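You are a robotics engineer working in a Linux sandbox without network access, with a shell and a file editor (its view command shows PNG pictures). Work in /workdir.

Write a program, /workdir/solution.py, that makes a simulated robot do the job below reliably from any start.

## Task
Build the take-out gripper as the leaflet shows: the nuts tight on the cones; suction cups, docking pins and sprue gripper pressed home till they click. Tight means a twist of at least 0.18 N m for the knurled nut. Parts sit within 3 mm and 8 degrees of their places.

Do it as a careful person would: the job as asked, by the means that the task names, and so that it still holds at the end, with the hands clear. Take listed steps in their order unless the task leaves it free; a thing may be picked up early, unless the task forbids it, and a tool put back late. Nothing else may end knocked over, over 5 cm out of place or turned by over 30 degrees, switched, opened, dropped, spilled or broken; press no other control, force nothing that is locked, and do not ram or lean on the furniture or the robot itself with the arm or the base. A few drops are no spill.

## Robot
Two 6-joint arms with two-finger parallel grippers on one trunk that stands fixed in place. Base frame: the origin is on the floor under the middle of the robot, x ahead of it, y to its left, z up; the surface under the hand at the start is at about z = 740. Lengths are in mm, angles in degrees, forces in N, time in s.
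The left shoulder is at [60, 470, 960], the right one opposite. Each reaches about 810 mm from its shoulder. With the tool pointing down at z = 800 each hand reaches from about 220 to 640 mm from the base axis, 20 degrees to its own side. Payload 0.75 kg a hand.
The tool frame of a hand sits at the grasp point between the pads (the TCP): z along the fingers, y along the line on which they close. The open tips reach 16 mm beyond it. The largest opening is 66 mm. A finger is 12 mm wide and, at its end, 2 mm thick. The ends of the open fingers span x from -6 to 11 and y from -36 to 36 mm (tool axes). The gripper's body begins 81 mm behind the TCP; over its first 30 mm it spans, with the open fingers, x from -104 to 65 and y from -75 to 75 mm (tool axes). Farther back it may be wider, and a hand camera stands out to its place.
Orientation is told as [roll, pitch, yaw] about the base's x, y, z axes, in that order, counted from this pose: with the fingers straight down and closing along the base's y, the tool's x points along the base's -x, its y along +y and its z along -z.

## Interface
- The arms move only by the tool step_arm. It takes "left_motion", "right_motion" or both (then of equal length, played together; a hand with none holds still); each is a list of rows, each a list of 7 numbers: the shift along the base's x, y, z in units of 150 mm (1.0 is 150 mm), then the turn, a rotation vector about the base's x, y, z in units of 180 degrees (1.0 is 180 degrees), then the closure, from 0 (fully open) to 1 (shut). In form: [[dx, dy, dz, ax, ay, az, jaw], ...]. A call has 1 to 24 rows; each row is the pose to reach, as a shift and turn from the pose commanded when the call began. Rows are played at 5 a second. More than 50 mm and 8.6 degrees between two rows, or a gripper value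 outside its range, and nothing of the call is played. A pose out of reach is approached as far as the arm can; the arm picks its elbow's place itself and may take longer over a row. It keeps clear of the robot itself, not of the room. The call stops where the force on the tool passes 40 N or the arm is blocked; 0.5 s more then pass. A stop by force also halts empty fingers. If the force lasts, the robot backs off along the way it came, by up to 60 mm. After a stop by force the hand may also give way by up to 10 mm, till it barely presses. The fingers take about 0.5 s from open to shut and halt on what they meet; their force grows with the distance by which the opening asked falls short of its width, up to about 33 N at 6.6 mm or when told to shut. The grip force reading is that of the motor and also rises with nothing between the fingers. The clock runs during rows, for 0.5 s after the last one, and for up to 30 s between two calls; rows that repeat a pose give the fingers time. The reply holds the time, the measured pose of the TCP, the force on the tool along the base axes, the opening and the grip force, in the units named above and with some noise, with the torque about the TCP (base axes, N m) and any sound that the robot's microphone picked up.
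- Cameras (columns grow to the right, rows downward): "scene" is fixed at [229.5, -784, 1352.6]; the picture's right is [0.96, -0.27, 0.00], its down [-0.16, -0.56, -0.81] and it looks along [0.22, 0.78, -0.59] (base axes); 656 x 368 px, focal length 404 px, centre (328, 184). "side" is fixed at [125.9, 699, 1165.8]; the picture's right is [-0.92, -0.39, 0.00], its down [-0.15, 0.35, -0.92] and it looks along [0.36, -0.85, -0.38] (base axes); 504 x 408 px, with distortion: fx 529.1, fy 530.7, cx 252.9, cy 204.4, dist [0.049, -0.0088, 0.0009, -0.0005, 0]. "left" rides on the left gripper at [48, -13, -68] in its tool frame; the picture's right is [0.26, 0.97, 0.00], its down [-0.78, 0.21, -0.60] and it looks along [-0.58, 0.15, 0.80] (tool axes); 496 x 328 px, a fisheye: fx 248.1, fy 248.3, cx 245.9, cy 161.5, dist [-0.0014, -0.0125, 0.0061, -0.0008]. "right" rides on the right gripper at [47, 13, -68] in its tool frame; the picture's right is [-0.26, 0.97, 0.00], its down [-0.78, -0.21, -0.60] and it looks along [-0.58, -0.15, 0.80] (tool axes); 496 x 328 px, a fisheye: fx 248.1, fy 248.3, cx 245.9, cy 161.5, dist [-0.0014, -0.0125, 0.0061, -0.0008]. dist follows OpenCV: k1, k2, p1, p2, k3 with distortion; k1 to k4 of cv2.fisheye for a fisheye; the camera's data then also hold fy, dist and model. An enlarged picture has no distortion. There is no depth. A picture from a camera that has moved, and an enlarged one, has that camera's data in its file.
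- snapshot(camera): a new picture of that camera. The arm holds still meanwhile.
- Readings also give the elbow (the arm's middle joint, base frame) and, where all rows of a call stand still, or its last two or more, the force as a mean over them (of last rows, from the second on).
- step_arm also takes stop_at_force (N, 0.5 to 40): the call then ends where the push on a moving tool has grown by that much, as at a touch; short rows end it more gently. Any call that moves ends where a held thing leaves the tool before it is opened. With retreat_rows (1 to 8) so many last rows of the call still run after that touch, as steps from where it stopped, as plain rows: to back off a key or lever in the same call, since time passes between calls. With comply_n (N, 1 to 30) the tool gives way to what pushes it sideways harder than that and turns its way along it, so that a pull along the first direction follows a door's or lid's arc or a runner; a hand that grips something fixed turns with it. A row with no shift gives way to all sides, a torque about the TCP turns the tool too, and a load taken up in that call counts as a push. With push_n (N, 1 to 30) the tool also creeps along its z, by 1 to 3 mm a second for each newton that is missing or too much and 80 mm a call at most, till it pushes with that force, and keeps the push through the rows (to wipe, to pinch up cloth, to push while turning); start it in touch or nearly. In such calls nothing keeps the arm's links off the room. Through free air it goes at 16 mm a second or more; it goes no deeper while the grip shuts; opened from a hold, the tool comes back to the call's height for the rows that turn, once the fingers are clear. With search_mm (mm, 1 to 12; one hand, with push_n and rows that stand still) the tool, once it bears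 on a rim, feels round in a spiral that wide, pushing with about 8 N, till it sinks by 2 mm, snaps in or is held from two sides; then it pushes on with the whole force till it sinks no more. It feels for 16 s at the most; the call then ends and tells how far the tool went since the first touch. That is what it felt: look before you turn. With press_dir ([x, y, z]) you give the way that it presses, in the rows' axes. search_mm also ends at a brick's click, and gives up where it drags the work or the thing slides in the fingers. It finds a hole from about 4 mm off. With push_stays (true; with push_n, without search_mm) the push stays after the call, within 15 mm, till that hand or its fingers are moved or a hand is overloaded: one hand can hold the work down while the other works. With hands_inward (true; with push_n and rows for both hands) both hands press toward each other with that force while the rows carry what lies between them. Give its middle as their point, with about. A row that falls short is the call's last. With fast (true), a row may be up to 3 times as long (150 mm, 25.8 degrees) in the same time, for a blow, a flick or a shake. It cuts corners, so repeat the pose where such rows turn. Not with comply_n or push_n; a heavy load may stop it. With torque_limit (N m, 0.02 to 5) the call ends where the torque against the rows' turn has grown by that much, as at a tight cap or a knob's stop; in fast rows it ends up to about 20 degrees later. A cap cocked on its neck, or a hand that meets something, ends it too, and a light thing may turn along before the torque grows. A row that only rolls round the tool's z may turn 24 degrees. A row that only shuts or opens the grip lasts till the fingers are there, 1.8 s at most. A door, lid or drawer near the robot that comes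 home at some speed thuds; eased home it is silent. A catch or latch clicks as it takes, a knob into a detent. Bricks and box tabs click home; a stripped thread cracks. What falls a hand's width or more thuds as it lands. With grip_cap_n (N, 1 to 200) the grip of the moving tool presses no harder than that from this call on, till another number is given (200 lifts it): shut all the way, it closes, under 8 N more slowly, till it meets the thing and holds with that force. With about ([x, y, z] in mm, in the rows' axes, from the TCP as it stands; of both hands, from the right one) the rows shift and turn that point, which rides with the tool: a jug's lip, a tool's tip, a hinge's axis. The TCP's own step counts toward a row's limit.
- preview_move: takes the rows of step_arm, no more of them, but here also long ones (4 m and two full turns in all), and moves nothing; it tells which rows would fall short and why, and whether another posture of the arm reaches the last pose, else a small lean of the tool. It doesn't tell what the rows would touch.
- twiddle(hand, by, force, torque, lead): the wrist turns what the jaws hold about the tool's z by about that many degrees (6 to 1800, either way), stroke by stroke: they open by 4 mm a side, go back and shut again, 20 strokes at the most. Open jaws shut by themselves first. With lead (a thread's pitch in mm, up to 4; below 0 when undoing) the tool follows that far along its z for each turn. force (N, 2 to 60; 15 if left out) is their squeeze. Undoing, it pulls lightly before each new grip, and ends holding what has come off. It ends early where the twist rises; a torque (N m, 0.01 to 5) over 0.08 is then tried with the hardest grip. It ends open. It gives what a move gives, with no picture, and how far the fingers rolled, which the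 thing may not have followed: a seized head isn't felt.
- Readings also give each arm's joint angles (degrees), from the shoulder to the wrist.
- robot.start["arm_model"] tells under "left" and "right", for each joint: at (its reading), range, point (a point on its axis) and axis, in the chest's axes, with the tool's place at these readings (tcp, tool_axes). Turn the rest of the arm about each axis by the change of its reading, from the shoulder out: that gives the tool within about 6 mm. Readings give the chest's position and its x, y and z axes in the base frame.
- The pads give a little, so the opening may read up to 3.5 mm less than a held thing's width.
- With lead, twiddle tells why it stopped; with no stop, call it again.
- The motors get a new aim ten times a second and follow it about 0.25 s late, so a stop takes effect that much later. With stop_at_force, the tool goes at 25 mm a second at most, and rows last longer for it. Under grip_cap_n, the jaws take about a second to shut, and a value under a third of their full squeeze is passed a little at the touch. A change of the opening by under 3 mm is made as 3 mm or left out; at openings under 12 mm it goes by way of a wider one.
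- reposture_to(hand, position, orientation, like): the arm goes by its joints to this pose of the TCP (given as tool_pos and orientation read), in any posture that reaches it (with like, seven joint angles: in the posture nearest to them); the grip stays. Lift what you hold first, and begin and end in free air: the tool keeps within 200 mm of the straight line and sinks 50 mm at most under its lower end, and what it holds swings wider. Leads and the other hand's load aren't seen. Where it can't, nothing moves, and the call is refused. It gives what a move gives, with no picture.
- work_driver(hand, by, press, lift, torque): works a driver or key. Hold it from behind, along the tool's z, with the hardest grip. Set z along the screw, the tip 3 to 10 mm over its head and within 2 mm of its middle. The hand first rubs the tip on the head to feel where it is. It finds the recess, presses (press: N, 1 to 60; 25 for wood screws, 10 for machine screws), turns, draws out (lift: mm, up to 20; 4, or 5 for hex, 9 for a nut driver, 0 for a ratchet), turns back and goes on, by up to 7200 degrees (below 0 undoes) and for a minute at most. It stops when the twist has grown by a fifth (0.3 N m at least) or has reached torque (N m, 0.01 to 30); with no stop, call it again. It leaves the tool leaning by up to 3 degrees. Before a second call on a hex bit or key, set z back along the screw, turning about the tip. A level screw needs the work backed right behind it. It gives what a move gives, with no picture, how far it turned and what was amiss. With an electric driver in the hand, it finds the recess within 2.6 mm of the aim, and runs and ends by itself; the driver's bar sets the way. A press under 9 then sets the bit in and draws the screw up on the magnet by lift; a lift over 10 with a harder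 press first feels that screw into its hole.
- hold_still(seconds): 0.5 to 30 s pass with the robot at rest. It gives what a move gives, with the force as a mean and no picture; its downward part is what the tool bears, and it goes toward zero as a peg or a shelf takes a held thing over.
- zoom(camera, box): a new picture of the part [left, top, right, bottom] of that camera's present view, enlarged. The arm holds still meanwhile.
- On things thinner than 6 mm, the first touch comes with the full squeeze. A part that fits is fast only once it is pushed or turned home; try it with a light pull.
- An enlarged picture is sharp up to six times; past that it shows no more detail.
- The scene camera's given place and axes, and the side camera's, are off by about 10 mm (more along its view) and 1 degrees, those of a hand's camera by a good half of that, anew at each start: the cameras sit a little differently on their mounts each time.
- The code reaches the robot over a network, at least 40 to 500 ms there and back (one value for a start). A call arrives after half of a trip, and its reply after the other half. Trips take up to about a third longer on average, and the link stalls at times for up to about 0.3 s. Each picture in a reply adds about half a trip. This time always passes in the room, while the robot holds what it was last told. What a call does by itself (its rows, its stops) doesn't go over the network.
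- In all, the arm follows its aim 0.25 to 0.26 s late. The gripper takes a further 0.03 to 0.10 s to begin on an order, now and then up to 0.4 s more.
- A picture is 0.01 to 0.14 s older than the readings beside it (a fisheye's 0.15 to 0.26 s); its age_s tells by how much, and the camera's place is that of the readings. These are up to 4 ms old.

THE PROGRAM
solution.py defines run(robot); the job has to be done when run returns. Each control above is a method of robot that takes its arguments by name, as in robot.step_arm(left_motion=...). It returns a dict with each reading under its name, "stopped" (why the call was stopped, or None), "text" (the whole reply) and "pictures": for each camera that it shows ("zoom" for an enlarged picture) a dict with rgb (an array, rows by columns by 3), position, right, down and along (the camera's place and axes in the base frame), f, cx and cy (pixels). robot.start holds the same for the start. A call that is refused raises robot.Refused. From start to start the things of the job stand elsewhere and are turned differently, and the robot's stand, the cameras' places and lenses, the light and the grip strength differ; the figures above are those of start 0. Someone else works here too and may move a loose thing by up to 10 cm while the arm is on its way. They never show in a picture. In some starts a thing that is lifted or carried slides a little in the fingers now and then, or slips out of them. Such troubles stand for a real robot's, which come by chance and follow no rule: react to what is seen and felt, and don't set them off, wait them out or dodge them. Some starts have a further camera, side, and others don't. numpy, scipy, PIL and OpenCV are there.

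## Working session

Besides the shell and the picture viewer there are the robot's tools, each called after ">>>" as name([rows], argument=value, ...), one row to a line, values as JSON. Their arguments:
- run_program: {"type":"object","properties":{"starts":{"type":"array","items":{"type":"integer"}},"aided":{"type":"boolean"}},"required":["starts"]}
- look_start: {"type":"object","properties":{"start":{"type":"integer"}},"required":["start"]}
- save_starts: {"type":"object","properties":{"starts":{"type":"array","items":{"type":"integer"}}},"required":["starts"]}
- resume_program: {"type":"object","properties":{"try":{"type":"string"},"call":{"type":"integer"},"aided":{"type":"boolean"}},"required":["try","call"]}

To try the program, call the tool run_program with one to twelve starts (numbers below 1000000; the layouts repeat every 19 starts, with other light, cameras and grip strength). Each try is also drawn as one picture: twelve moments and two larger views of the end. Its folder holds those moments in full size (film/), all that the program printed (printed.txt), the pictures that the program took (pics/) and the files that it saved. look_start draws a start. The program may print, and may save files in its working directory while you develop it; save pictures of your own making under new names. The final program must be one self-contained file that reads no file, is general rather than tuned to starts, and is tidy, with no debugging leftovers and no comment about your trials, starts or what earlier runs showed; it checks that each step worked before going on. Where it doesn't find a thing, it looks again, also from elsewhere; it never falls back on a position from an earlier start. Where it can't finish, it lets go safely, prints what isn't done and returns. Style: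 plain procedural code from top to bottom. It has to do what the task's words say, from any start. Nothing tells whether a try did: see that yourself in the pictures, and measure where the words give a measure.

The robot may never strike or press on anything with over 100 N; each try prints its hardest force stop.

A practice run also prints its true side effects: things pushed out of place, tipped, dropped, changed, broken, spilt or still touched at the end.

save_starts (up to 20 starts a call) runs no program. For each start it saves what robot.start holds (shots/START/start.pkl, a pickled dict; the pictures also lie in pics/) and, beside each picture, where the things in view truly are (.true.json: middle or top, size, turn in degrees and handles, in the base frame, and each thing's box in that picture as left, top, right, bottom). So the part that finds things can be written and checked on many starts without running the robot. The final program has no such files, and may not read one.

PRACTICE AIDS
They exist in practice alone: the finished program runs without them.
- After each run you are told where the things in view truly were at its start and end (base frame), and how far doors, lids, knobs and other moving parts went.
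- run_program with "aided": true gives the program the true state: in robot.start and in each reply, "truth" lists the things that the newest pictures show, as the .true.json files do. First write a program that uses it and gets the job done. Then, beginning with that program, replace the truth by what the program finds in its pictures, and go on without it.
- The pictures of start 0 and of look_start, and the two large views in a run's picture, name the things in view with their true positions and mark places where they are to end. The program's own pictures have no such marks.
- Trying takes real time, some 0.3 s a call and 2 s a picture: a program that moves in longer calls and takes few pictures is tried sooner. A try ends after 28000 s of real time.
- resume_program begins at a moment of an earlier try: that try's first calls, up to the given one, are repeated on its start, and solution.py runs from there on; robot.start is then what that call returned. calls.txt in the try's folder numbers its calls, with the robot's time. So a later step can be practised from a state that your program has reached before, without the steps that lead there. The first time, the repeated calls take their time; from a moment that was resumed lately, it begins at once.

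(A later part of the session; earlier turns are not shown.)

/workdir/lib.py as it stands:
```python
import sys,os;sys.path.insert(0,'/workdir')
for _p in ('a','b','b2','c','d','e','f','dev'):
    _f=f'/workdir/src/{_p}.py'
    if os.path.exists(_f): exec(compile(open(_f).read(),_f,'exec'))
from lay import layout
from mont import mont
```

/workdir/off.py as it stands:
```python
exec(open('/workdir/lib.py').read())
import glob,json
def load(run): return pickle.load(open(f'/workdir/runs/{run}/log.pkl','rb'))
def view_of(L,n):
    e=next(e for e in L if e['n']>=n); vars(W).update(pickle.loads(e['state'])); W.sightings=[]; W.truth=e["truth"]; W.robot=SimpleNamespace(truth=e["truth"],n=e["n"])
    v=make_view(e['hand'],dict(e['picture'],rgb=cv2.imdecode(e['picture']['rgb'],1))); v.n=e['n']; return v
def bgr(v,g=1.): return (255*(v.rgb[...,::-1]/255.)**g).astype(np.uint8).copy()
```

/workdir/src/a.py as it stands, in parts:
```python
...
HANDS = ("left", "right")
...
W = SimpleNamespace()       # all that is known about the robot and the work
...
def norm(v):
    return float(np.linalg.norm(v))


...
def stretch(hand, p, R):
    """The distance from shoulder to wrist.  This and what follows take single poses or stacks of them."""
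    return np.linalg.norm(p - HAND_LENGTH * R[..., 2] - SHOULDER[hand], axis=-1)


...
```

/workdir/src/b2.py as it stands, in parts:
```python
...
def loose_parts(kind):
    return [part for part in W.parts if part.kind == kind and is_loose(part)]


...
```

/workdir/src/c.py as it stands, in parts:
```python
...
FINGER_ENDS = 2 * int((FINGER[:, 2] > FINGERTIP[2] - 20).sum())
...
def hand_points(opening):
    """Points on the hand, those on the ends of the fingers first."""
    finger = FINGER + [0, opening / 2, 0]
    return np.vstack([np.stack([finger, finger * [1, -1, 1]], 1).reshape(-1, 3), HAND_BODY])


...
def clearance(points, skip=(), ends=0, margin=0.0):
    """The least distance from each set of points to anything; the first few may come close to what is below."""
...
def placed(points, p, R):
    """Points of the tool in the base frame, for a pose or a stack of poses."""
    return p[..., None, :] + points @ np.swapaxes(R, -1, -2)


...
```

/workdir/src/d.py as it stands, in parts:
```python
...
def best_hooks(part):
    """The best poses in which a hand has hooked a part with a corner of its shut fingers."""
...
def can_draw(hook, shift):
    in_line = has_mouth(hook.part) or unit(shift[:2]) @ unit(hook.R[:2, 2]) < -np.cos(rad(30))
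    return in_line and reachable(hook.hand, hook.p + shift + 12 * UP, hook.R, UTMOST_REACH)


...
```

```bash
cd /workdir; cat > t26.py <<'EOF'
from off import *
n,st=pickle.load(open('runs/026_start149/cp_sprue.pkl','rb')); vars(W).update(st); W.balks=[]
cup=min(loose_parts('cup'),key=lambda p:norm(p.foot[:2]-(604,7)))
print(cup.foot,W.plate)
def f(a):
    global hook_points
    dx,dy,h=a
    hook_points=lambda part,R: part.foot+(dx,dy,h)+0*R[:,:,2]
    hs=[k for k in best_hooks(cup) if can_draw(k,np.array([0,-55.,0])) or can_draw(k,np.array([0,55.,0]))]
    out=f'{a}'
    for hand in HANDS:
        k=next((k for k in hs if k.hand==hand),None)
        if k: out+=f' | {hand} sc {k.score:.1f} room {clearance(placed(hand_points(0),k.p,k.R),[cup],FINGER_ENDS,8.):.1f} z {np.round(k.R[:,2]*100)} st {stretch(hand,k.p,k.R):.0f}'
    return out
from multiprocessing import Pool
A=[(dx,dy,24.5) for dx in (-3,0,4,8) for dy in (-7,-3,0,4)]
with Pool(2) as P:
    for l in P.map(f,A,1): print(l)
EOF
python3 t26.py
```

```text
[604.6   4.9 740. ] [505.6  37.8 789.7   0. ]
(-3, -7, 24.5) | left sc -8.2 room -4.2 z [ 24. -65. -72.] st 588 | right sc -2.6 room 2.4 z [ 25.  70. -67.] st 586
(-3, -3, 24.5) | left sc -8.2 room -4.2 z [ 24. -65. -72.] st 588 | right sc -2.6 room 2.4 z [ 25.  70. -67.] st 586
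(-3, 0, 24.5) | left sc -8.2 room -4.2 z [ 24. -65. -72.] st 588 | right sc -2.6 room 2.4 z [ 25.  70. -67.] st 586
(-3, 4, 24.5) | left sc -8.2 room -4.2 z [ 24. -65. -72.] st 588 | right sc -2.6 room 2.4 z [ 25.  70. -67.] st 586
(0, -7, 24.5) | left sc -8.2 room -4.2 z [ 24. -65. -72.] st 588 | right sc -2.6 room 2.4 z [ 25.  70. -67.] st 586
(0, -3, 24.5) | left sc -8.2 room -4.2 z [ 24. -65. -72.] st 588 | right sc -2.6 room 2.4 z [ 25.  70. -67.] st 586
(0, 0, 24.5) | left sc -8.2 room -4.2 z [ 24. -65. -72.] st 588 | right sc -2.6 room 2.4 z [ 25.  70. -67.] st 586
(0, 4, 24.5) | left sc -8.2 room -4.2 z [ 24. -65. -72.] st 588 | right sc -2.6 room 2.4 z [ 25.  70. -67.] st 586
(4, -7, 24.5) | left sc -8.2 room -4.2 z [ 24. -65. -72.] st 588 | right sc -2.6 room 2.4 z [ 25.  70. -67.] st 586
(4, -3, 24.5) | left sc -8.2 room -4.2 z [ 24. -65. -72.] st 588 | right sc -2.6 room 2.4 z [ 25.  70. -67.] st 586
(4, 0, 24.5) | left sc -8.2 room -4.2 z [ 24. -65. -72.] st 588 | right sc -2.6 room 2.4 z [ 25.  70. -67.] st 586
(4, 4, 24.5) | left sc -8.2 room -4.2 z [ 24. -65. -72.] st 588 | right sc -2.6 room 2.4 z [ 25.  70. -67.] st 586
(8, -7, 24.5) | left sc -8.2 room -4.2 z [ 24. -65. -72.] st 588 | right sc -2.6 room 2.4 z [ 25.  70. -67.] st 586
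(8, -3, 24.5) | left sc -8.2 room -4.2 z [ 24. -65. -72.] st 588 | right sc -2.6 room 2.4 z [ 25.  70. -67.] st 586
(8, 0, 24.5) | left sc -8.2 room -4.2 z [ 24. -65. -72.] st 588 | right sc -2.6 room 2.4 z [ 25.  70. -67.] st 586
(8, 4, 24.5) | left sc -8.2 room -4.2 z [ 24. -65. -72.] st 588 | right sc -2.6 room 2.4 z [ 25.  70. -67.] st 586
```

```bash
cd /workdir; sed -i 's/^    global hook_points/    import off/; s/^    hook_points=lambda/    off.hook_points=lambda/' t26.py; python3 t26.py
```

```text
[604.6   4.9 740. ] [505.6  37.8 789.7   0. ]
(-3, -7, 24.5) | right sc -2.7 room 2.3 z [ 25.  70. -67.] st 585
(-3, -3, 24.5) | right sc -3.3 room 1.7 z [ 25.  70. -67.] st 587
(-3, 0, 24.5) | right sc -6.4 room -1.1 z [ 27.  74. -62.] st 582
(-3, 4, 24.5) | left sc -9.0 room -4.9 z [ 24. -65. -72.] st 589 | right sc -7.6 room -2.6 z [ 27.  74. -62.] st 584
(0, -7, 24.5) | right sc -2.5 room 2.6 z [ 25.  70. -67.] st 588
(0, -3, 24.5) | left sc -10.9 room -6.8 z [ 25. -70. -67.] st 588 | right sc -5.0 room 0.3 z [ 27.  74. -62.] st 583
(0, 0, 24.5) | left sc -11.5 room -7.3 z [ 25. -70. -67.] st 586 | right sc -5.1 room 0.3 z [ 27.  74. -62.] st 585
(0, 4, 24.5) | left sc -10.3 room -7.0 z [ 25. -70. -67.] st 586 | right sc -7.9 room -2.5 z [ 28.  78. -56.] st 581
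(4, -7, 24.5) | right sc -2.6 room 3.3 z [ 27.  74. -62.] st 585
(4, -3, 24.5) | right sc -5.8 room -0.0 z [ 28.  78. -56.] st 581
(4, 0, 24.5) | right sc -10.1 room -4.3 z [ 30.  81. -50.] st 577
(4, 4, 24.5) | left sc -11.9 room -7.8 z [ 25. -70. -67.] st 587
(8, -7, 24.5) | right sc -6.5 room -1.1 z [ 28.  78. -56.] st 582
(8, -3, 24.5) | right sc -9.8 room -3.7 z [ 28.  78. -56.] st 582
(8, 0, 24.5)
(8, 4, 24.5)
```

```bash
cd /workdir; cat src/b.py
```

```text
# ---------------------------------------------------------------- pictures

WIDE = (70.0, 0.0, 420.0, 250.0)

# The base plate, measured from the middle of its top face.
TABLE_Z, PLATE_Z = 740.0, 790.0
PLATE_HALF = np.array([67.5, 120.0])
STUDS = [np.array([x, y, 0.0]) for x in (42.0, -42.0) for y in (43.5, -43.5)]
STUD_HEIGHT, TIP_FOOT, TIP_RADIUS = 56.25, 42.0, 3.45
HOLES, HOLE_RADIUS = [np.array([0.0, y, 0.0]) for y in (-100.0, 0.0, 100.0)], 5.25
PLATE_SPREAD = np.array([100.0, 100.0, 2.0, rad(4)])


def picture_axes(picture):
    U, _, V = np.linalg.svd(np.column_stack([picture["right"], picture["down"], picture["along"]]))
    return U @ V


def ramp(x, low, high):
    return np.clip((x - low) / (high - low), 0, 1).astype(np.float32)


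def table_colour(rgb):
    x = rgb[::4, ::4].reshape(-1, 3) + 1.0
    u, v = np.log(x[:, 0] / x[:, 1]), np.log(x[:, 1] / x[:, 2])
    brown = (u > 0.12) & (u < 0.55) & (v > 0.12) & (v < 0.55) & (x[:, 0] > 50)
    return np.median(x[brown], 0) if brown.sum() > 150 else np.array([160.0, 120.0, 88.0])


def make_view(hand, picture):
    """A picture with its camera's pose and, for each material, how much every pixel looks like it."""
    arm = W.arm[hand]
    R = picture_axes(picture) @ arm.mount_R.T
    q = inverse(hand, picture["position"] - R @ arm.mount_p, R)
    rgb = picture["rgb"].astype(np.float32)
    table = table_colour(rgb)
    soft = cv2.GaussianBlur(rgb, (0, 0), 0.8) + 6
    u = np.log(soft[..., 0] / soft[..., 1]) - np.log(table[0] / table[1])
    v = np.log(soft[..., 1] / soft[..., 2]) - np.log(table[1] / table[2])
    light = soft.mean(2) / table.mean()
    looks = {"plate": ramp(u + v, 0, -0.55) * ramp(light, 0.35, 0.75) * ramp(u + v, -1.15, -0.9),
             "gold": ramp(v, -0.15, 0.45) * ramp(u, 0.35, 0.15) * ramp(u, -0.4, -0.25),
             "white": ramp(u + v, -0.05, -0.4) * ramp(light, 0.4, 0.75) * ramp(u + v, -1.0, -0.75),
             "red": ramp(u, 0.1, 0.6) * ramp(v, 0.35, 0.15),
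             "blue": ramp(u, -0.3, -0.75) * ramp(v, -0.35, -0.6),
             "green": ramp(u, -0.3, -0.75) * ramp(v, -0.25, -0.05),
             "table": ramp(np.hypot(u, v), 0.3, 0.18),
             "any": np.full(u.shape, 0.6, np.float32)}
    black = (light < 0.45) & (np.abs(u + 0.22) < 0.25) & (np.abs(v + 0.25) < 0.25)
    fingers = cv2.morphologyEx(black.astype(np.uint8), cv2.MORPH_OPEN, np.ones((13, 13)))
    p, R = true_camera(hand, q)
    return SimpleNamespace(hand=hand, q=q, p=p, R=R, f=picture["f"], rgb=rgb, looks=looks, light=light, hidden=None,
                           centre=np.array([picture["cx"], picture["cy"]]) - 0.5, picture=picture,
                           free=cv2.dilate(fingers, np.ones((7, 7))) == 0)


def look(hand):
    return make_view(hand, call("zoom", camera=hand, box=list(WIDE))["pictures"]["zoom"])


def project(view, X):
    d = (X - view.p) @ view.R
    return d[..., :2] / np.maximum(d[..., 2:], 1.0) * view.f + view.centre, d[..., 2]


def in_picture(view, uv, depth, border=3):
    height, width = view.light.shape
    return (depth > 20) & (uv > border).all(-1) & (uv < [width - 1 - border, height - 1 - border]).all(-1)


def sample(image, uv):
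    uv = uv.astype(np.float32)
    return cv2.remap(image, uv[..., 0], uv[..., 1], cv2.INTER_LINEAR, borderMode=cv2.BORDER_REPLICATE)


def step_down(F):
    return (F[:, 2:-14] + F[:, 4:-12] + F[:, 6:-10] - F[:, 10:-6] - F[:, 12:-4] - F[:, 14:-2]) / 3


def find_edges(view, uv, normal, material, reach, fringe):
    """How far along its normal the edge of the material lies from each point, and how clear it is.

    A shiny part mirrors its surroundings in a fringe of so many pixels; there any sharp edge counts.
    """
    t = np.arange(-reach - 4 - fringe, reach + 4.01, 0.5)
    points = uv[:, None] + normal[:, None] * t[None, :, None]
    F = np.zeros(points.shape[:2], np.float32)
    for name in set(material):
        F[material == name] = sample(view.looks[name], points[material == name])
    drop, t = step_down(F), t[8:-8]
    if fringe:
        colour = np.log(sample(view.rgb, points) + 12)
        sharp = np.linalg.norm(colour[:, 5:-11] + colour[:, 7:-9] - colour[:, 9:-7] - colour[:, 11:-5], axis=2)
        behind = np.max([np.roll(F, k, 1) for k in range(2 * fringe + 1)], 0)[:, 6:-10]
        drop = 0.4 * np.maximum(drop, 0) + 0.6 * np.tanh(sharp / 0.5) * behind * (1 - 0.6 * F[:, 14:-2])
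        drop, t = drop[:, 2 * fringe:], t[2 * fringe:]
    best = np.argmax(drop * (1 - 0.4 * (t / reach) ** 2), 1)
    near = np.arange(-3, 3.01, 0.5)
    C = sample(view.rgb, uv[:, None] + normal[:, None] * (t[best][:, None] + near)[..., None])
    contrast = unit(C[:, :3].mean(1) - C[:, -3:].mean(1))
    weight = np.maximum(-np.einsum("ntc,nc->nt", np.diff(C, axis=1), contrast), 0) ** 2 + 1e-6
    return t[best] + (weight * (near[1:] - 0.25)).sum(1) / weight.sum(1), drop[np.arange(len(uv)), best]


def measure_edges(view, X, tangent, outward, material, reach, fringe=0):
    """Compare the edges of a model with the picture; the Jacobian is that of a shift of each point."""
    uv, depth = project(view, X)
    seen = in_picture(view, uv, depth)
    seen[seen] = view.free[uv[seen, 1].astype(int), uv[seen, 0].astype(int)]
    if seen.sum() < 8:
        return None
    X, uv, depth = X[seen], uv[seen], depth[seen]
    normal = unit(project(view, X + 0.1 * tangent[seen])[0] - uv)[:, ::-1] * [1, -1]
    normal *= np.sign(((project(view, X + 0.1 * outward[seen])[0] - uv) * normal).sum(1))[:, None]
    offset, strength = find_edges(view, uv, normal, material[seen], reach, fringe)
    J = np.column_stack([normal, -((uv - view.centre) * normal).sum(1) / view.f]) * (view.f / depth)[:, None]
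    return SimpleNamespace(X=X, uv=uv, offset=offset, strength=strength, J=J @ view.R.T)


def robust_step(edges, J, reach, prior, so_far):
    """One step of a fit to edges, of which some may be false."""
    step, spread = np.zeros(J.shape[1]), max(0.6, reach / 4)
    for k in range(8):
        miss = (edges.offset - J @ step) / (spread * (3 if k < 2 else 1))
        weight = ramp(edges.strength, 0.08, 0.28) / (1 + miss ** 2) ** 2 / spread ** 2
        edges.information = J.T @ (J * weight[:, None])
        step = np.linalg.solve(edges.information + prior, J.T @ (weight * edges.offset) - prior @ so_far)
    edges.good = (np.abs(edges.offset - J @ step) < 1.2) & (edges.strength > 0.15)
    return step


def circle(centre, radius, n, R=np.eye(3)):
    a = np.arange(n) * 2 * np.pi / n
    outward = np.outer(np.cos(a), R[:, 0]) + np.outer(np.sin(a), R[:, 1])
    return centre + radius * outward, np.cross(R[:, 2], outward), outward


def frustum_outline(eye, foot, R, z0, r0, z1, r1, n=24):
    """Points, tangents and outward directions along the outline of a frustum."""
    axis, slope, pieces = R[:, 2], (r0 - r1) / (z1 - z0), []
    for z, r, sign in ((z0, r0, -1), (z1, r1, 1)):
        X, tangent, outward = circle(foot + z * axis, r, n, R)
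        face_seen = (eye - X) @ axis * sign > 0
        rim = face_seen != (((eye - X) * (outward + slope * axis)).sum(1) > 0)
        pieces.append((X[rim], tangent[rim], np.where(face_seen[rim, None], outward[rim], sign * axis)))
    e = (eye - foot - z0 * axis) @ R
    cosine = (r0 - slope * e[2]) / max(np.hypot(e[0], e[1]), 1e-6)
    if abs(cosine) < 0.97:
        m = max(1, int((z1 - z0) / 1.5))
        for sign in (1, -1):
            a = np.arctan2(e[1], e[0]) + sign * np.arccos(cosine)
            outward = R @ [np.cos(a), np.sin(a), 0]
            low, high = foot + z0 * axis + r0 * outward, foot + z1 * axis + r1 * outward
            pieces.append((low + np.outer((np.arange(m) + 0.5) / m, high - low),
                           np.tile(unit(high - low), (m, 1)), np.tile(outward, (m, 1))))
    return [np.vstack(x) for x in zip(*pieces)]


# ---------------------------------------------------------------- the plate, and the arms' errors

def on_plate(point):
    return W.plate[:3] + about_z(W.plate[3]) @ point


def plate_edges(eye):
    """The plate's rim, its holes and the brass tips of its studs."""
    R, pieces = about_z(W.plate[3]), []
    corners = [on_plate(np.r_[PLATE_HALF * s, 0]) for s in ((1, 1), (-1, 1), (-1, -1), (1, -1))]
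    for a, b in zip(corners, corners[1:] + corners[:1]):
        m, along = int(norm(b - a) / 4), unit(b - a)
        pieces.append((a + np.outer((np.arange(m) + 0.5) / m, b - a), np.tile(along, (m, 1)),
                       np.tile(np.cross(along, UP), (m, 1)), ["plate"] * m))
    for hole in HOLES:
        X, tangent, outward = circle(on_plate(hole), HOLE_RADIUS, 16)
        pieces.append((X, tangent, -outward, ["plate"] * 16))
    for stud in STUDS:
        foot, top = on_plate(stud), STUD_HEIGHT - 2
        X, tangent, outward = frustum_outline(eye, foot, R, TIP_FOOT + 1, TIP_RADIUS, top, TIP_RADIUS)
        keep = np.abs(tangent[:, 2]) > 0.5
        pieces.append((X[keep], tangent[keep], outward[keep], ["gold"] * keep.sum()))
        X, tangent, outward = frustum_outline(eye, foot, R, top, TIP_RADIUS, STUD_HEIGHT, TIP_RADIUS - 1.2, 16)
        keep = ((eye - X) * (X - foot))[:, :2].sum(1) < 0
        pieces.append((X[keep], tangent[keep], outward[keep], ["gold"] * keep.sum()))
    return [np.concatenate(x) for x in zip(*pieces)]


def fit_camera(view, reaches, shift, swing):
    """The view with its camera moved so that the plate falls on its picture."""
    fitted, x = SimpleNamespace(**vars(view)), np.zeros(6)
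    prior = np.diag([shift ** -2] * 3 + [swing ** -2] * 3)
    for reach in reaches:
        edges = measure_edges(fitted, *plate_edges(fitted.p), reach)
        if edges is None:
            return None
        x += robust_step(edges, -np.column_stack([edges.J, np.cross(edges.X - fitted.p, edges.J)]), reach, prior, x)
        fitted.p, fitted.R = view.p + x[:3], turn(x[3:]) @ view.R
    fitted.edges = edges
    return fitted


def search_plate(view, span):
    """Look for the plate's shape in a top view of the picture, then fit the camera to it."""
    def grid(half_x, half_y):
        return np.meshgrid(np.arange(-half_x, half_x + 1, 2.5), np.arange(-half_y, half_y + 1, 2.5), indexing="ij")

    gx, gy = grid(100 + span, 150 + span)
    uv, depth = project(view, W.plate[:3] + np.stack([gx, gy, 0 * gx], -1))
    top = sample((view.looks["plate"] * 2 - 1) * view.free, uv) * in_picture(view, uv, depth)
    tx, ty = grid(100, 150)
    guesses = []
    for yaw in rad([-8, -4, 0, 4, 8]):
        for scale in (0.9, 1.0, 1.1):
            local = np.stack([tx, ty, 0 * tx], -1) @ about_z(yaw + W.plate[3]) / scale
            outside = (np.abs(local[..., :2]) - PLATE_HALF).max(-1)
            shape = np.select([outside < -18, outside < 0, outside < 18], [0.3, 1.0, -1.0]) / scale ** 2
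            score = cv2.matchTemplate(top.astype(np.float32), shape.astype(np.float32), cv2.TM_CCORR)
            i, j = np.unravel_index(score.argmax(), score.shape)
            guesses.append((score[i, j], i * 2.5 - span, j * 2.5 - span, yaw, scale))
    fits = []
    for _, dx, dy, yaw, scale in sorted(guesses, reverse=True)[:4]:
        moved = SimpleNamespace(**vars(view))
        moved.p = W.plate[:3] + about_z(-yaw) @ (view.p - W.plate[:3] - [dx, dy, 0]) / scale
        moved.R = about_z(-yaw) @ view.R
        fits.append(fit_camera(moved, (20, 14, 9, 6, 4, 3, 2), 30.0, rad(6)))
    return max(filter(None, fits), key=lambda fit: fit.edges.good.sum(), default=None)


def fit_models():
    """Fit both arms' error models and the plate's place to all sightings of the plate."""
    n = len(ARM_SPREAD)
    spread = np.r_[ARM_SPREAD, ARM_SPREAD, PLATE_SPREAD]
    for sweep in range(4):
        x = np.r_[W.arm["left"].model, W.arm["right"].model, W.plate]
        H = np.diag(spread ** -2)
        g = H @ (np.r_[np.zeros(2 * n), W.plate[:2], PLATE_Z, 0] - x)
        for seen in W.sightings:
            p, R = true_camera(seen.hand, seen.q)
            _, tool, axes, points = chain(seen.hand, seen.q + joint_errors(seen.hand, seen.q))
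            joints = np.vstack([np.cross(axes, p - points).T, axes.T])
            zero, first = np.zeros((3, 3)), HANDS.index(seen.hand) * n
            J = np.zeros((6, 2 * n + 4))
            J[:, first:first + n] = np.hstack([joints, joints[:, 1:3] * weight_torques(seen.q),
                                               np.block([[tool, zero, np.eye(3)], [zero, tool, zero]])])
            J[:3, -4:-1] = -np.eye(3)
            J[:, -1] = -np.r_[np.cross(UP, p - W.plate[:3]), UP]
            seen.miss = np.r_[on_plate(seen.p) - p, turn_vector(about_z(W.plate[3]) @ seen.R @ R.T)]
            weight = seen.weight / (1 + seen.miss @ seen.weight @ seen.miss / 25) ** (0.5 if sweep else 0)
            H, g = H + J.T @ weight @ J, g + J.T @ weight @ seen.miss
        x += np.linalg.solve(H, g)
        W.arm["left"].model, W.arm["right"].model, W.plate = x[:n], x[n:2 * n], x[2 * n:]
    W.covariance = np.linalg.inv(H)


def sight_plate(view, span=0):
    """Use the plate in a picture to improve the error model; gives the camera as fitted, or None."""
    clear = without(view, parts_off_their_feet(view))
    fitted = search_plate(clear, span) if span else fit_camera(clear, (7, 5, 3, 2), 4.0, rad(1.5))
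    if fitted is None or fitted.edges.good.sum() < np.interp(len(fitted.edges.good), (50, 75, 150, 500), (42, 60, 60, 200)):
        log('   no plate', fitted and (fitted.edges.good.sum(), len(fitted.edges.good)))  #D
        return None
    own = np.linalg.inv(fitted.edges.information + 1e-6 * np.eye(6)) * 4
    back = about_z(-W.plate[3])
    seen = SimpleNamespace(hand=view.hand, q=view.q, p=back @ (fitted.p - W.plate[:3]), R=back @ fitted.R,
                           weight=np.linalg.inv(own + np.diag([0.3 ** 2] * 3 + [rad(0.08) ** 2] * 3)))
    W.sightings.append(seen)
    fit_models()
    view.p, view.R = true_camera(view.hand, view.q)
    log('   plate', fitted.edges.good.sum(), len(fitted.edges.good), seen.miss[:3], np.degrees(seen.miss[3:]))  #D
    return seen
```

```bash
cd /workdir; cat src/b2.py
```

```text
# ---------------------------------------------------------------- the parts in pictures

# Outlines as (height, radius) from the foot up.
SHAPES = {"cone": [(0, 17.95), (12, 17.95), (22, 13.05)],
          "nut": [(0, 13), (14, 13)],
          "cup": [(0, 8.9), (13, 8.9), (13.01, 12.9), (17.5, 7.4), (26, 14.2)],
          "sprue": [(12, 10.92), (58, 10.92)],
          "pin": [(13, 7.96), (73, 7.96), (83, 3.96)]}
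MATERIAL = {"cone": "white", "nut": "red", "cup": "blue", "sprue": "green", "pin": "gold"}
MARK_HEIGHT = {"cup": 18.7, "sprue": 75.0}
INNER_RIMS = {"cone": (5.45, 13.0)}
TABLE_AROUND = {"cone": 0.7, "nut": 0.7, "cup": 0.55, "sprue": 0.5, "pin": 0.0}
JAW_CENTRES, JAW_HALF = np.array([[0, 5.5, 69.0], [0, -5.5, 69.0]]), np.array([3.8, 2.2, 11.0])
REST_TILTS = {"cone": (90, 116, 180), "nut": (90,), "cup": (73, 84, 180), "sprue": (90,), "pin": (90,)}
RODS = ("sprue", "pin")
LEVEL = np.eye(3)
FIXED = 1e-4
RACK_FLOOR = 745.0
TABLE_FRONT = 205.0       # from the middle of the plate to the table's edge


def middle_of(kind):
    return np.array([0, 0, (SHAPES[kind][0][0] + SHAPES[kind][-1][0]) / 2])


def middle_point(part):
    return part.foot + part.R @ middle_of(part.kind)


def has_fallen(part):
    return part.R[2, 2] < 0.9


def foot_over_floor(kind, R):
    """How high the foot of a part with these axes is over its lowest point."""
    return max(0.0, *(radius * np.hypot(R[0, 2], R[1, 2]) - z * R[2, 2] for z, radius in SHAPES[kind]))


def floor_of(part):
    return part.foot[2] - foot_over_floor(part.kind, part.R)


def rest_axes(tilts):
    return [about_z(heading) @ about_y(rad(tilt)) for tilt in tilts for heading in rad(range(0, 360, 30 if tilt % 180 else 360))]


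def part_outline(kind, eye, foot, R):
    shape = SHAPES[kind]
    pieces = [frustum_outline(eye, foot, R, *a, *b, 48) for a, b in zip(shape, shape[1:]) if b[0] - a[0] > 0.1]
    X, tangent, outward = [np.vstack(x) for x in zip(*pieces)]
    beside = (X + 0.4 * outward - foot) @ R
    ray = beside[:, None] + unit((X - eye) @ R)[:, None] * np.arange(-40, 40.1, 0.7)[None, :, None]
    radius = np.interp(ray[..., 2], *zip(*shape), left=0, right=0)
    clear = (np.hypot(ray[..., 0], ray[..., 1]) >= radius).all(1)
    pieces = [(X[clear], tangent[clear], outward[clear], [MATERIAL[kind]] * clear.sum())]
    top = foot + shape[-1][0] * R[:, 2]
    if norm(eye - top) < 130 and unit(eye - top) @ R[:, 2] > 0.3:
        pieces += [(*circle(top, radius, 24, R), ["any"] * 24) for radius in INNER_RIMS.get(kind, ())]
    return [np.concatenate(x) for x in zip(*pieces)]


def fit_part(view, kind, foot, R, frame, spread, reach, pinch=1.0, mark=None):
    """Fit a part's pose to its outline; spread tells how far it may shift and turn along the frame's axes.

    A soft part is squeezed along the frame's y to the share of its width that pinch gives.
    A mark is the pixel at which a point of the part's axis was found.
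    """
    squeeze = frame @ np.diag([1.0, pinch, 1.0]) @ frame.T
    x, middle = np.zeros(6), middle_of(kind)
    fit = SimpleNamespace(kind=kind, foot=foot, R=R)
    scale = view.f / norm(foot + R @ middle - view.p)

    def by_pose(X, J):
        return np.hstack([J @ frame, np.cross(X - fit.foot - fit.R @ middle, J) @ frame])

    for reach in np.geomspace(max(reach * scale, 4), 2.5, 6):
        X, tangent, outward, material = part_outline(kind, np.linalg.solve(squeeze, view.p - fit.foot), 0 * UP, fit.R)
        edges = measure_edges(view, fit.foot + X @ squeeze, tangent @ squeeze, outward, material, reach, int(3 * scale) + 1)
        if edges is None:
            return None
        prior = np.diag(np.asarray(spread, float) ** -2)
        pull = prior @ x
        if mark is not None:
            point = fit.foot + MARK_HEIGHT[kind] * fit.R[:, 2]
            uv = project(view, point)[0]
            J = by_pose(point, (project(view, point + 0.1 * LEVEL)[0] - uv).T / 0.1)
            prior, pull = prior + 4 * J.T @ J, pull - 4 * J.T @ (mark - uv)
        x += robust_step(edges, by_pose(edges.X, edges.J), reach, prior, np.linalg.solve(prior, pull))
        fit.R = turn(frame @ x[3:]) @ R
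        fit.foot = foot + R @ middle + frame @ x[:3] - fit.R @ middle
    fit.edges, fit.share, fit.scale = edges, edges.good.sum() / len(X), scale
    return fit


def find_dot(view, near):
    """The pixel of the dark dot in the bowl of a cup that is near a point, or None."""
    scale = view.f / norm(near - view.p)
    light = cv2.GaussianBlur(np.log(view.light), (0, 0), 0.5 * scale)
    blue = cv2.morphologyEx((view.looks["blue"] > 0.4).astype(np.uint8), cv2.MORPH_CLOSE, np.ones((int(4 * scale),) * 2))
    pixels = np.stack(np.indices(light.shape)[::-1], -1)
    possible = np.linalg.norm(pixels - project(view, near)[0], axis=-1) < 12 * scale
    possible &= cv2.distanceTransform(blue, cv2.DIST_L2, 3) > 3.5 * scale
    ring = np.min([np.roll(light, np.round(shift[:2]).astype(int), (0, 1)) for shift in circle(0 * UP, 2.4 * scale, 10)[0]], 0)
    darker = (ring - light) * possible
    if darker.max() < 0.2:
        return None
    core = (darker > darker.max() / 2) & (np.linalg.norm(pixels - pixels.reshape(-1, 2)[darker.argmax()], axis=-1) < 2 * scale)
    return np.average(pixels[core], 0, darker[core])


def paint_hull(view, mask, points):
    uv, depth = project(view, points)
    if depth.min() > 5:
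        cv2.fillConvexPoly(mask, cv2.convexHull((uv * 8).round().clip(-1e5, 1e5).astype(np.int32)), 1, shift=3)


def silhouette(view, kind, foot, R):
    mask = np.zeros(view.light.shape, np.uint8)
    rings = [circle(foot + z * R[:, 2], r, 16, R)[0] for z, r in SHAPES[kind]]
    for a, b in zip(rings, rings[1:]):
        paint_hull(view, mask, np.vstack([a, b]))
    return mask


def without(view, mask):
    return SimpleNamespace(**dict(vars(view), free=view.free & ~mask))


def parts_off_their_feet(view, but=None):
    """The pixels of all parts except those that stand on the table or in the rack."""
    mask = np.zeros(view.light.shape, np.uint8)
    for part in W.parts:
        if part is not but and (not is_loose(part) or has_fallen(part) or part.foot[2] > RACK_FLOOR + 5):
            mask |= silhouette(view, part.kind, part.foot, part.R)
    return cv2.dilate(mask, np.ones((7, 7))) > 0


def behind_plate(view):
    """The pixels in which the plate hides the table."""
    if view.hidden is None:
        mask = np.zeros(view.light.shape, np.uint8)
        for x in np.linspace(-1, 1, 5)[:-1]:
            for y in np.linspace(-1, 1, 7)[:-1]:
                paint_hull(view, mask, np.array([on_plate(np.r_[(PLATE_HALF + 1.5) * (x + dx, y + dy), z])
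                                                 for dx in (0, 1 / 2) for dy in (0, 1 / 3) for z in (0, -13)]))
        for stud in STUDS:
            paint_hull(view, mask, np.vstack([circle(on_plate(stud + z * UP), 6.5, 8)[0] for z in (0, STUD_HEIGHT)]))
        view.hidden = mask > 0
    return view.hidden


def likeness(view, kind, foot, R):
    """The share of a part that could be seen, how much of that has its colour, and the same for a rim round it."""
    mask = silhouette(view, kind, foot, R)
    width = 2 * int(2.5 * view.f / norm(foot - view.p)) + 5
    rim = (cv2.dilate(mask, np.ones((width, width))) > cv2.dilate(mask, np.ones((3, 3)))) & view.free
    inside = (mask > 0) & view.free
    uv, depth = project(view, part_points(kind, foot, R))
    if inside.sum() < 15 or rim.sum() < 15:
        return SimpleNamespace(seen=0.0, inside=0.0, rim=0.0, table=0.0, bare=0.0)
    colour, table = view.looks[MATERIAL[kind]], view.looks["table"]
    return SimpleNamespace(seen=inside.sum() / mask.sum() * in_picture(view, uv, depth).mean(),
                           inside=colour[inside].mean(), rim=colour[rim].mean(),
                           table=table[rim].mean(), bare=table[inside].mean())


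def open_view(view, kind, floor, but=None):
    """The view without the pixels in which a loose part of this kind can't be made out on this floor."""
    mask = parts_off_their_feet(view, but)
    return without(view, mask if kind == "sprue" or floor > RACK_FLOOR + 5 else mask | behind_plate(view))


def on_ray(view, ray, height):
    return view.p + ray * (height - view.p[2]) / ray[2]


def blobs(view, kind, floor):
    """The lines of sight to the patches of a kind's colour that are of a fitting size for a part on this floor."""
    mask = ((view.looks[MATERIAL[kind]] > 0.5) & view.free).astype(np.uint8)
    count, _, stats, centres = cv2.connectedComponentsWithStats(cv2.morphologyEx(mask, cv2.MORPH_OPEN, np.ones((3, 3))))
    for area, centre in zip(stats[1:, cv2.CC_STAT_AREA], centres[1:]):
        ray = view.R @ np.r_[(centre - view.centre) / view.f, 1.0]
        if ray[2] < -0.4 * norm(ray):
            point = on_ray(view, ray, floor + middle_of(kind)[2])
            size = area * ((point - view.p) @ view.R[:, 2] / view.f) ** 2 / norm(ray)
            if 100 < size < 2600 and 180 < point[0] < 800 and abs(point[1]) < 620:
                yield ray


def fit_resting(view, kind, foot, R, reach):
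    """The fit of a part that rests near this pose, if there is one."""
    best, start, spin = None, foot + R @ middle_of(kind), rad(12) if abs(R[2, 2]) < 0.9 else FIXED
    for _ in range(3):
        fit = fit_part(view, kind, foot, R, LEVEL, [reach, reach, 0.3, FIXED, FIXED, spin], reach)
        if fit is None or norm(middle_point(fit) - start) > 12 + 2 * reach:
            break
        fit.foot[2] = foot[2]
        fit.like = likeness(view, kind, fit.foot, fit.R)
        fit.quality = fit.share * fit.like.inside * min(fit.scale, 2.0)
        best = fit if best is None or fit.quality > best.quality else best
        if norm(fit.foot - foot) < reach / 3:
            break
        foot, R = fit.foot, fit.R
    if best and best.share > 0.3 and best.like.seen > 0.45 and best.like.inside > 0.5 and best.like.rim < 0.3:
        return right_way_round(view, best) if kind in RODS and has_fallen(best) else best
    return None


def right_way_round(view, fit):
    """The body of a lying rod looks alike both ways; its ends are told apart by how far they stick out."""
    colour, length = np.log(view.rgb + 15), BULK[fit.kind][1]
    heights = (np.array([-9, 2, length - 8, length + 2])[:, None] + np.arange(7)).reshape(-1, 1, 1)

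    def rate(pose):
        foot, axis = pose[0], pose[1][:, 2]
        across = np.arange(-11, 12)[:, None] * unit(np.cross(axis, foot - view.p))
        uv, depth = project(view, foot + heights * axis + across)
        sharp = np.linalg.norm(np.diff(sample(colour, uv), axis=1), axis=2).max(1)
        seen = (in_picture(view, uv, depth) & (sample(view.free.astype(np.float32), uv) > 0.9)).all(1)
        return (np.tanh(sharp / 0.3) - 0.55) * seen @ np.repeat([-1, 1, 1, -1], 7)

    turned = fit.foot + 2 * fit.R @ middle_of(fit.kind), about_z(np.pi) @ fit.R
    W.dbg = rate((fit.foot, fit.R)), rate(turned)  #D
    fit.foot, fit.R = max((fit.foot, fit.R), turned, key=rate)
    return fit


def part_on_ray(view, kind, ray, floor, may_have_fallen):
    """The fit of a part that is seen along a line of sight, if there is one."""
    def foot_for(R, floor):
        middle = R @ middle_of(kind)
        return on_ray(view, ray, floor + foot_over_floor(kind, R) + middle[2]) - middle

    def promise(R):
        like = likeness(view, kind, foot_for(R, floor), R)
        return like.inside - like.rim

    in_rack = kind == "pin" and floor == TABLE_Z
    best = fit_resting(view, kind, foot_for(LEVEL, RACK_FLOOR if in_rack else floor), LEVEL, 12)
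    if may_have_fallen and (best is None or best.share < 0.75):
        bar = max(best.share + 0.1 if best else 0, 0.5)
        for R in sorted(rest_axes(REST_TILTS[kind]), key=promise)[-7:]:
            fit = fit_resting(view, kind, foot_for(R, floor), R, 6)
            if fit and fit.share > bar:
                best, bar = fit, fit.share
    return best


def is_loose(part):
    return part.place is None and not any(W.arm[hand].held is part for hand in HANDS)


def loose_parts(kind):
    return [part for part in W.parts if part.kind == kind and is_loose(part)]


def forget(part):
    W.parts[:] = [other for other in W.parts if other is not part]
    W.last_seen[part.kind] = np.r_[part.foot[:2], TABLE_Z]


def missing(kind):
    """How many parts of a kind are not accounted for."""
    return sum(place.kind == kind for place in W.places) - sum(part.kind == kind for part in W.parts)


def notice(view):
    """Bring the list of loose parts up to date with a picture."""
    for kind in SHAPES:
        for part in loose_parts(kind):
            like = likeness(open_view(view, kind, floor_of(part), part), kind, part.foot, part.R)
            if like.seen > 0.7 and like.inside < 0.1 and like.bare > 0.75:
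                forget(part)
        astray = kind in W.last_seen and missing(kind) > 0
        for floor in [TABLE_Z] * bool(loose_parts(kind) or missing(kind) > 0) + [W.plate[2]] * astray:
            clear = open_view(view, kind, floor)
            for fit in filter(None, (part_on_ray(clear, kind, ray, floor, astray) for ray in blobs(clear, kind, floor))):
                middle = middle_point(fit)
                if floor == TABLE_Z:
                    believable = fit.like.table >= TABLE_AROUND[kind] and leaflet_distance(fit.foot) >= 5
                    believable &= middle[0] > W.plate[0] - TABLE_FRONT
                else:
                    believable = plate_distance(np.r_[middle[:2], floor]) < 1 and missing(kind) > 0 and fit.share > 0.5
                if believable:
                    enter_part(fit)


def enter_part(fit):
    near = 35 if fit.kind in RODS else 25
    known = [part for part in loose_parts(fit.kind) if norm((middle_point(part) - middle_point(fit))[:2]) < near]
    if not known and (missing(fit.kind) > 0 or fit.share > 0.55):
        log('   new', fit.kind, middle_point(fit), fit.R[:, 2], round(fit.share, 2), truth(fit))  #D
        W.parts.append(SimpleNamespace(kind=fit.kind, foot=fit.foot, R=fit.R, place=None, quality=fit.quality,
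                                       setbacks=0, tight=False, turn_known=False))
    elif known and fit.quality > min(known[0].quality, 0.7) and not has_fallen(fit) and abs(known[0].foot[2] - fit.foot[2]) < 1:
        known[0].foot, known[0].quality = fit.foot, fit.quality


def jaw_edges(eye):
    """Points on those edges of the sprue gripper's jaws that can be seen from a point, and their directions."""
    points, tangents = [], []
    for centre in JAW_CENTRES:
        for axis, count in enumerate((6, 4, 10)):
            for signs in ((1, 1), (1, -1), (-1, 1), (-1, -1)):
                corner = np.insert(signs, axis, 0)
                if corner[2] >= 0 and ((eye - centre) * corner > JAW_HALF * np.abs(corner)).any():
                    points.append(centre + JAW_HALF * (corner + np.outer(np.linspace(-0.8, 0.8, count), LEVEL[axis])))
                    tangents += [LEVEL[axis]] * count
    points = np.vstack(points)
    rays = points[:, None] + unit(eye - points)[:, None] * np.arange(1, 30, 1.5)[:, None]
    seen = np.min([box_distance(rays, centre, LEVEL, JAW_HALF).min(1) for centre in JAW_CENTRES], 0) > -0.2
    return points[seen], np.array(tangents)[seen]


def jaw_turn(view, foot, R, slack=2.5):
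    """By how much the sprue gripper is turned from these axes, and the pixel between its jaws if they are plain to see."""
    colour = cv2.GaussianBlur(np.log(view.rgb + 15), (0, 0), 0.8)
    scale = view.f / norm(foot + BULK["sprue"][1] * R[:, 2] - view.p)

    def rate(angle, middle, half, pitch):
        line, axes = np.arange(-half, half + pitch / 2, pitch), R @ about_z(angle)
        shifts = middle + np.stack(np.meshgrid(line, line), -1).reshape(-1, 2)
        points, tangents = jaw_edges((view.p - foot) @ axes)
        uv, depth = project(view, foot + points @ axes.T)
        along = project(view, foot + (points + tangents) @ axes.T)[0] - uv
        length = np.linalg.norm(along, axis=1) * np.where(tangents[:, 2], 2.0, 1.2) * in_picture(view, uv, depth)
        normal, uv = unit(along)[:, ::-1] * [1, -1], uv + shifts[:, None]
        step = np.linalg.norm(sample(colour, uv + normal) - sample(colour, uv - normal), axis=-1)
        scores = np.tanh(step / 0.6) @ length / np.sqrt(150 * scale * length.sum() + 1)
        return scores.max(), angle, tuple(shifts[scores.argmax()])

    coarse = sorted((rate(angle, 0, round(slack * scale), 1.0) for angle in rad(np.arange(-90, 90, 4))), reverse=True)
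    score, angle, shift = max(rate(angle + more, shift, 1.5, 0.5)
                              for _, angle, shift in coarse[:3] for more in rad(np.arange(-3, 3.1, 0.5)))
    plain = score > max(entry[0] for entry in coarse if abs(wrap(entry[1] - angle, np.pi)) > rad(14)) + 0.055
    return angle, project(view, foot + MARK_HEIGHT["sprue"] * R[:, 2])[0] + shift if plain else None


def find_leaflet(views):
    """Place the leaflet's front edge on the border of the bare table behind the plate."""
    def ground(xs, ys):
        gx, gy = np.meshgrid(np.arange(*xs, 3.0), np.arange(*ys, 3.0), indexing="ij")
        return np.stack([gx, gy, 0 * gx], -1)

    area = ground((40, 380), (-420, 420)) + [*W.plate[:2], TABLE_Z]
    bare = np.full(area.shape[:2], -2.0, np.float32)
    for view in views:
        uv, depth = project(view, area)
        seen = in_picture(view, uv, depth) & (sample((view.free & ~behind_plate(view)).astype(np.float32), uv) > 0.9)
        bare[seen] = np.maximum(bare, 2 * sample(cv2.blur(view.looks["table"], (5, 5)), uv) - 1)[seen]
    bare[bare < -1] = 0
    patch, guesses = ground((-75, 120), (-270, 270)), []
    for yaw in rad(np.arange(-14, 14.1, 1)):
        x, y, _ = np.moveaxis(patch @ about_z(yaw), -1, 0)
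        outside = np.maximum(-x, np.abs(y) - LEAFLET_HALF_WIDTH)
        shape = np.sign(outside) * (np.abs(outside) < 24) * (x < 70)
        score = cv2.matchTemplate(bare, shape.astype(np.float32), cv2.TM_CCORR)
        i, j = np.unravel_index(score.argmax(), score.shape)
        guesses.append((score[i, j], *(area[i, j] - patch[0, 0])[:2], yaw))
    W.leaflet = np.array(max(guesses)[1:]) - [LEAFLET_LIP, 0, 0]
```

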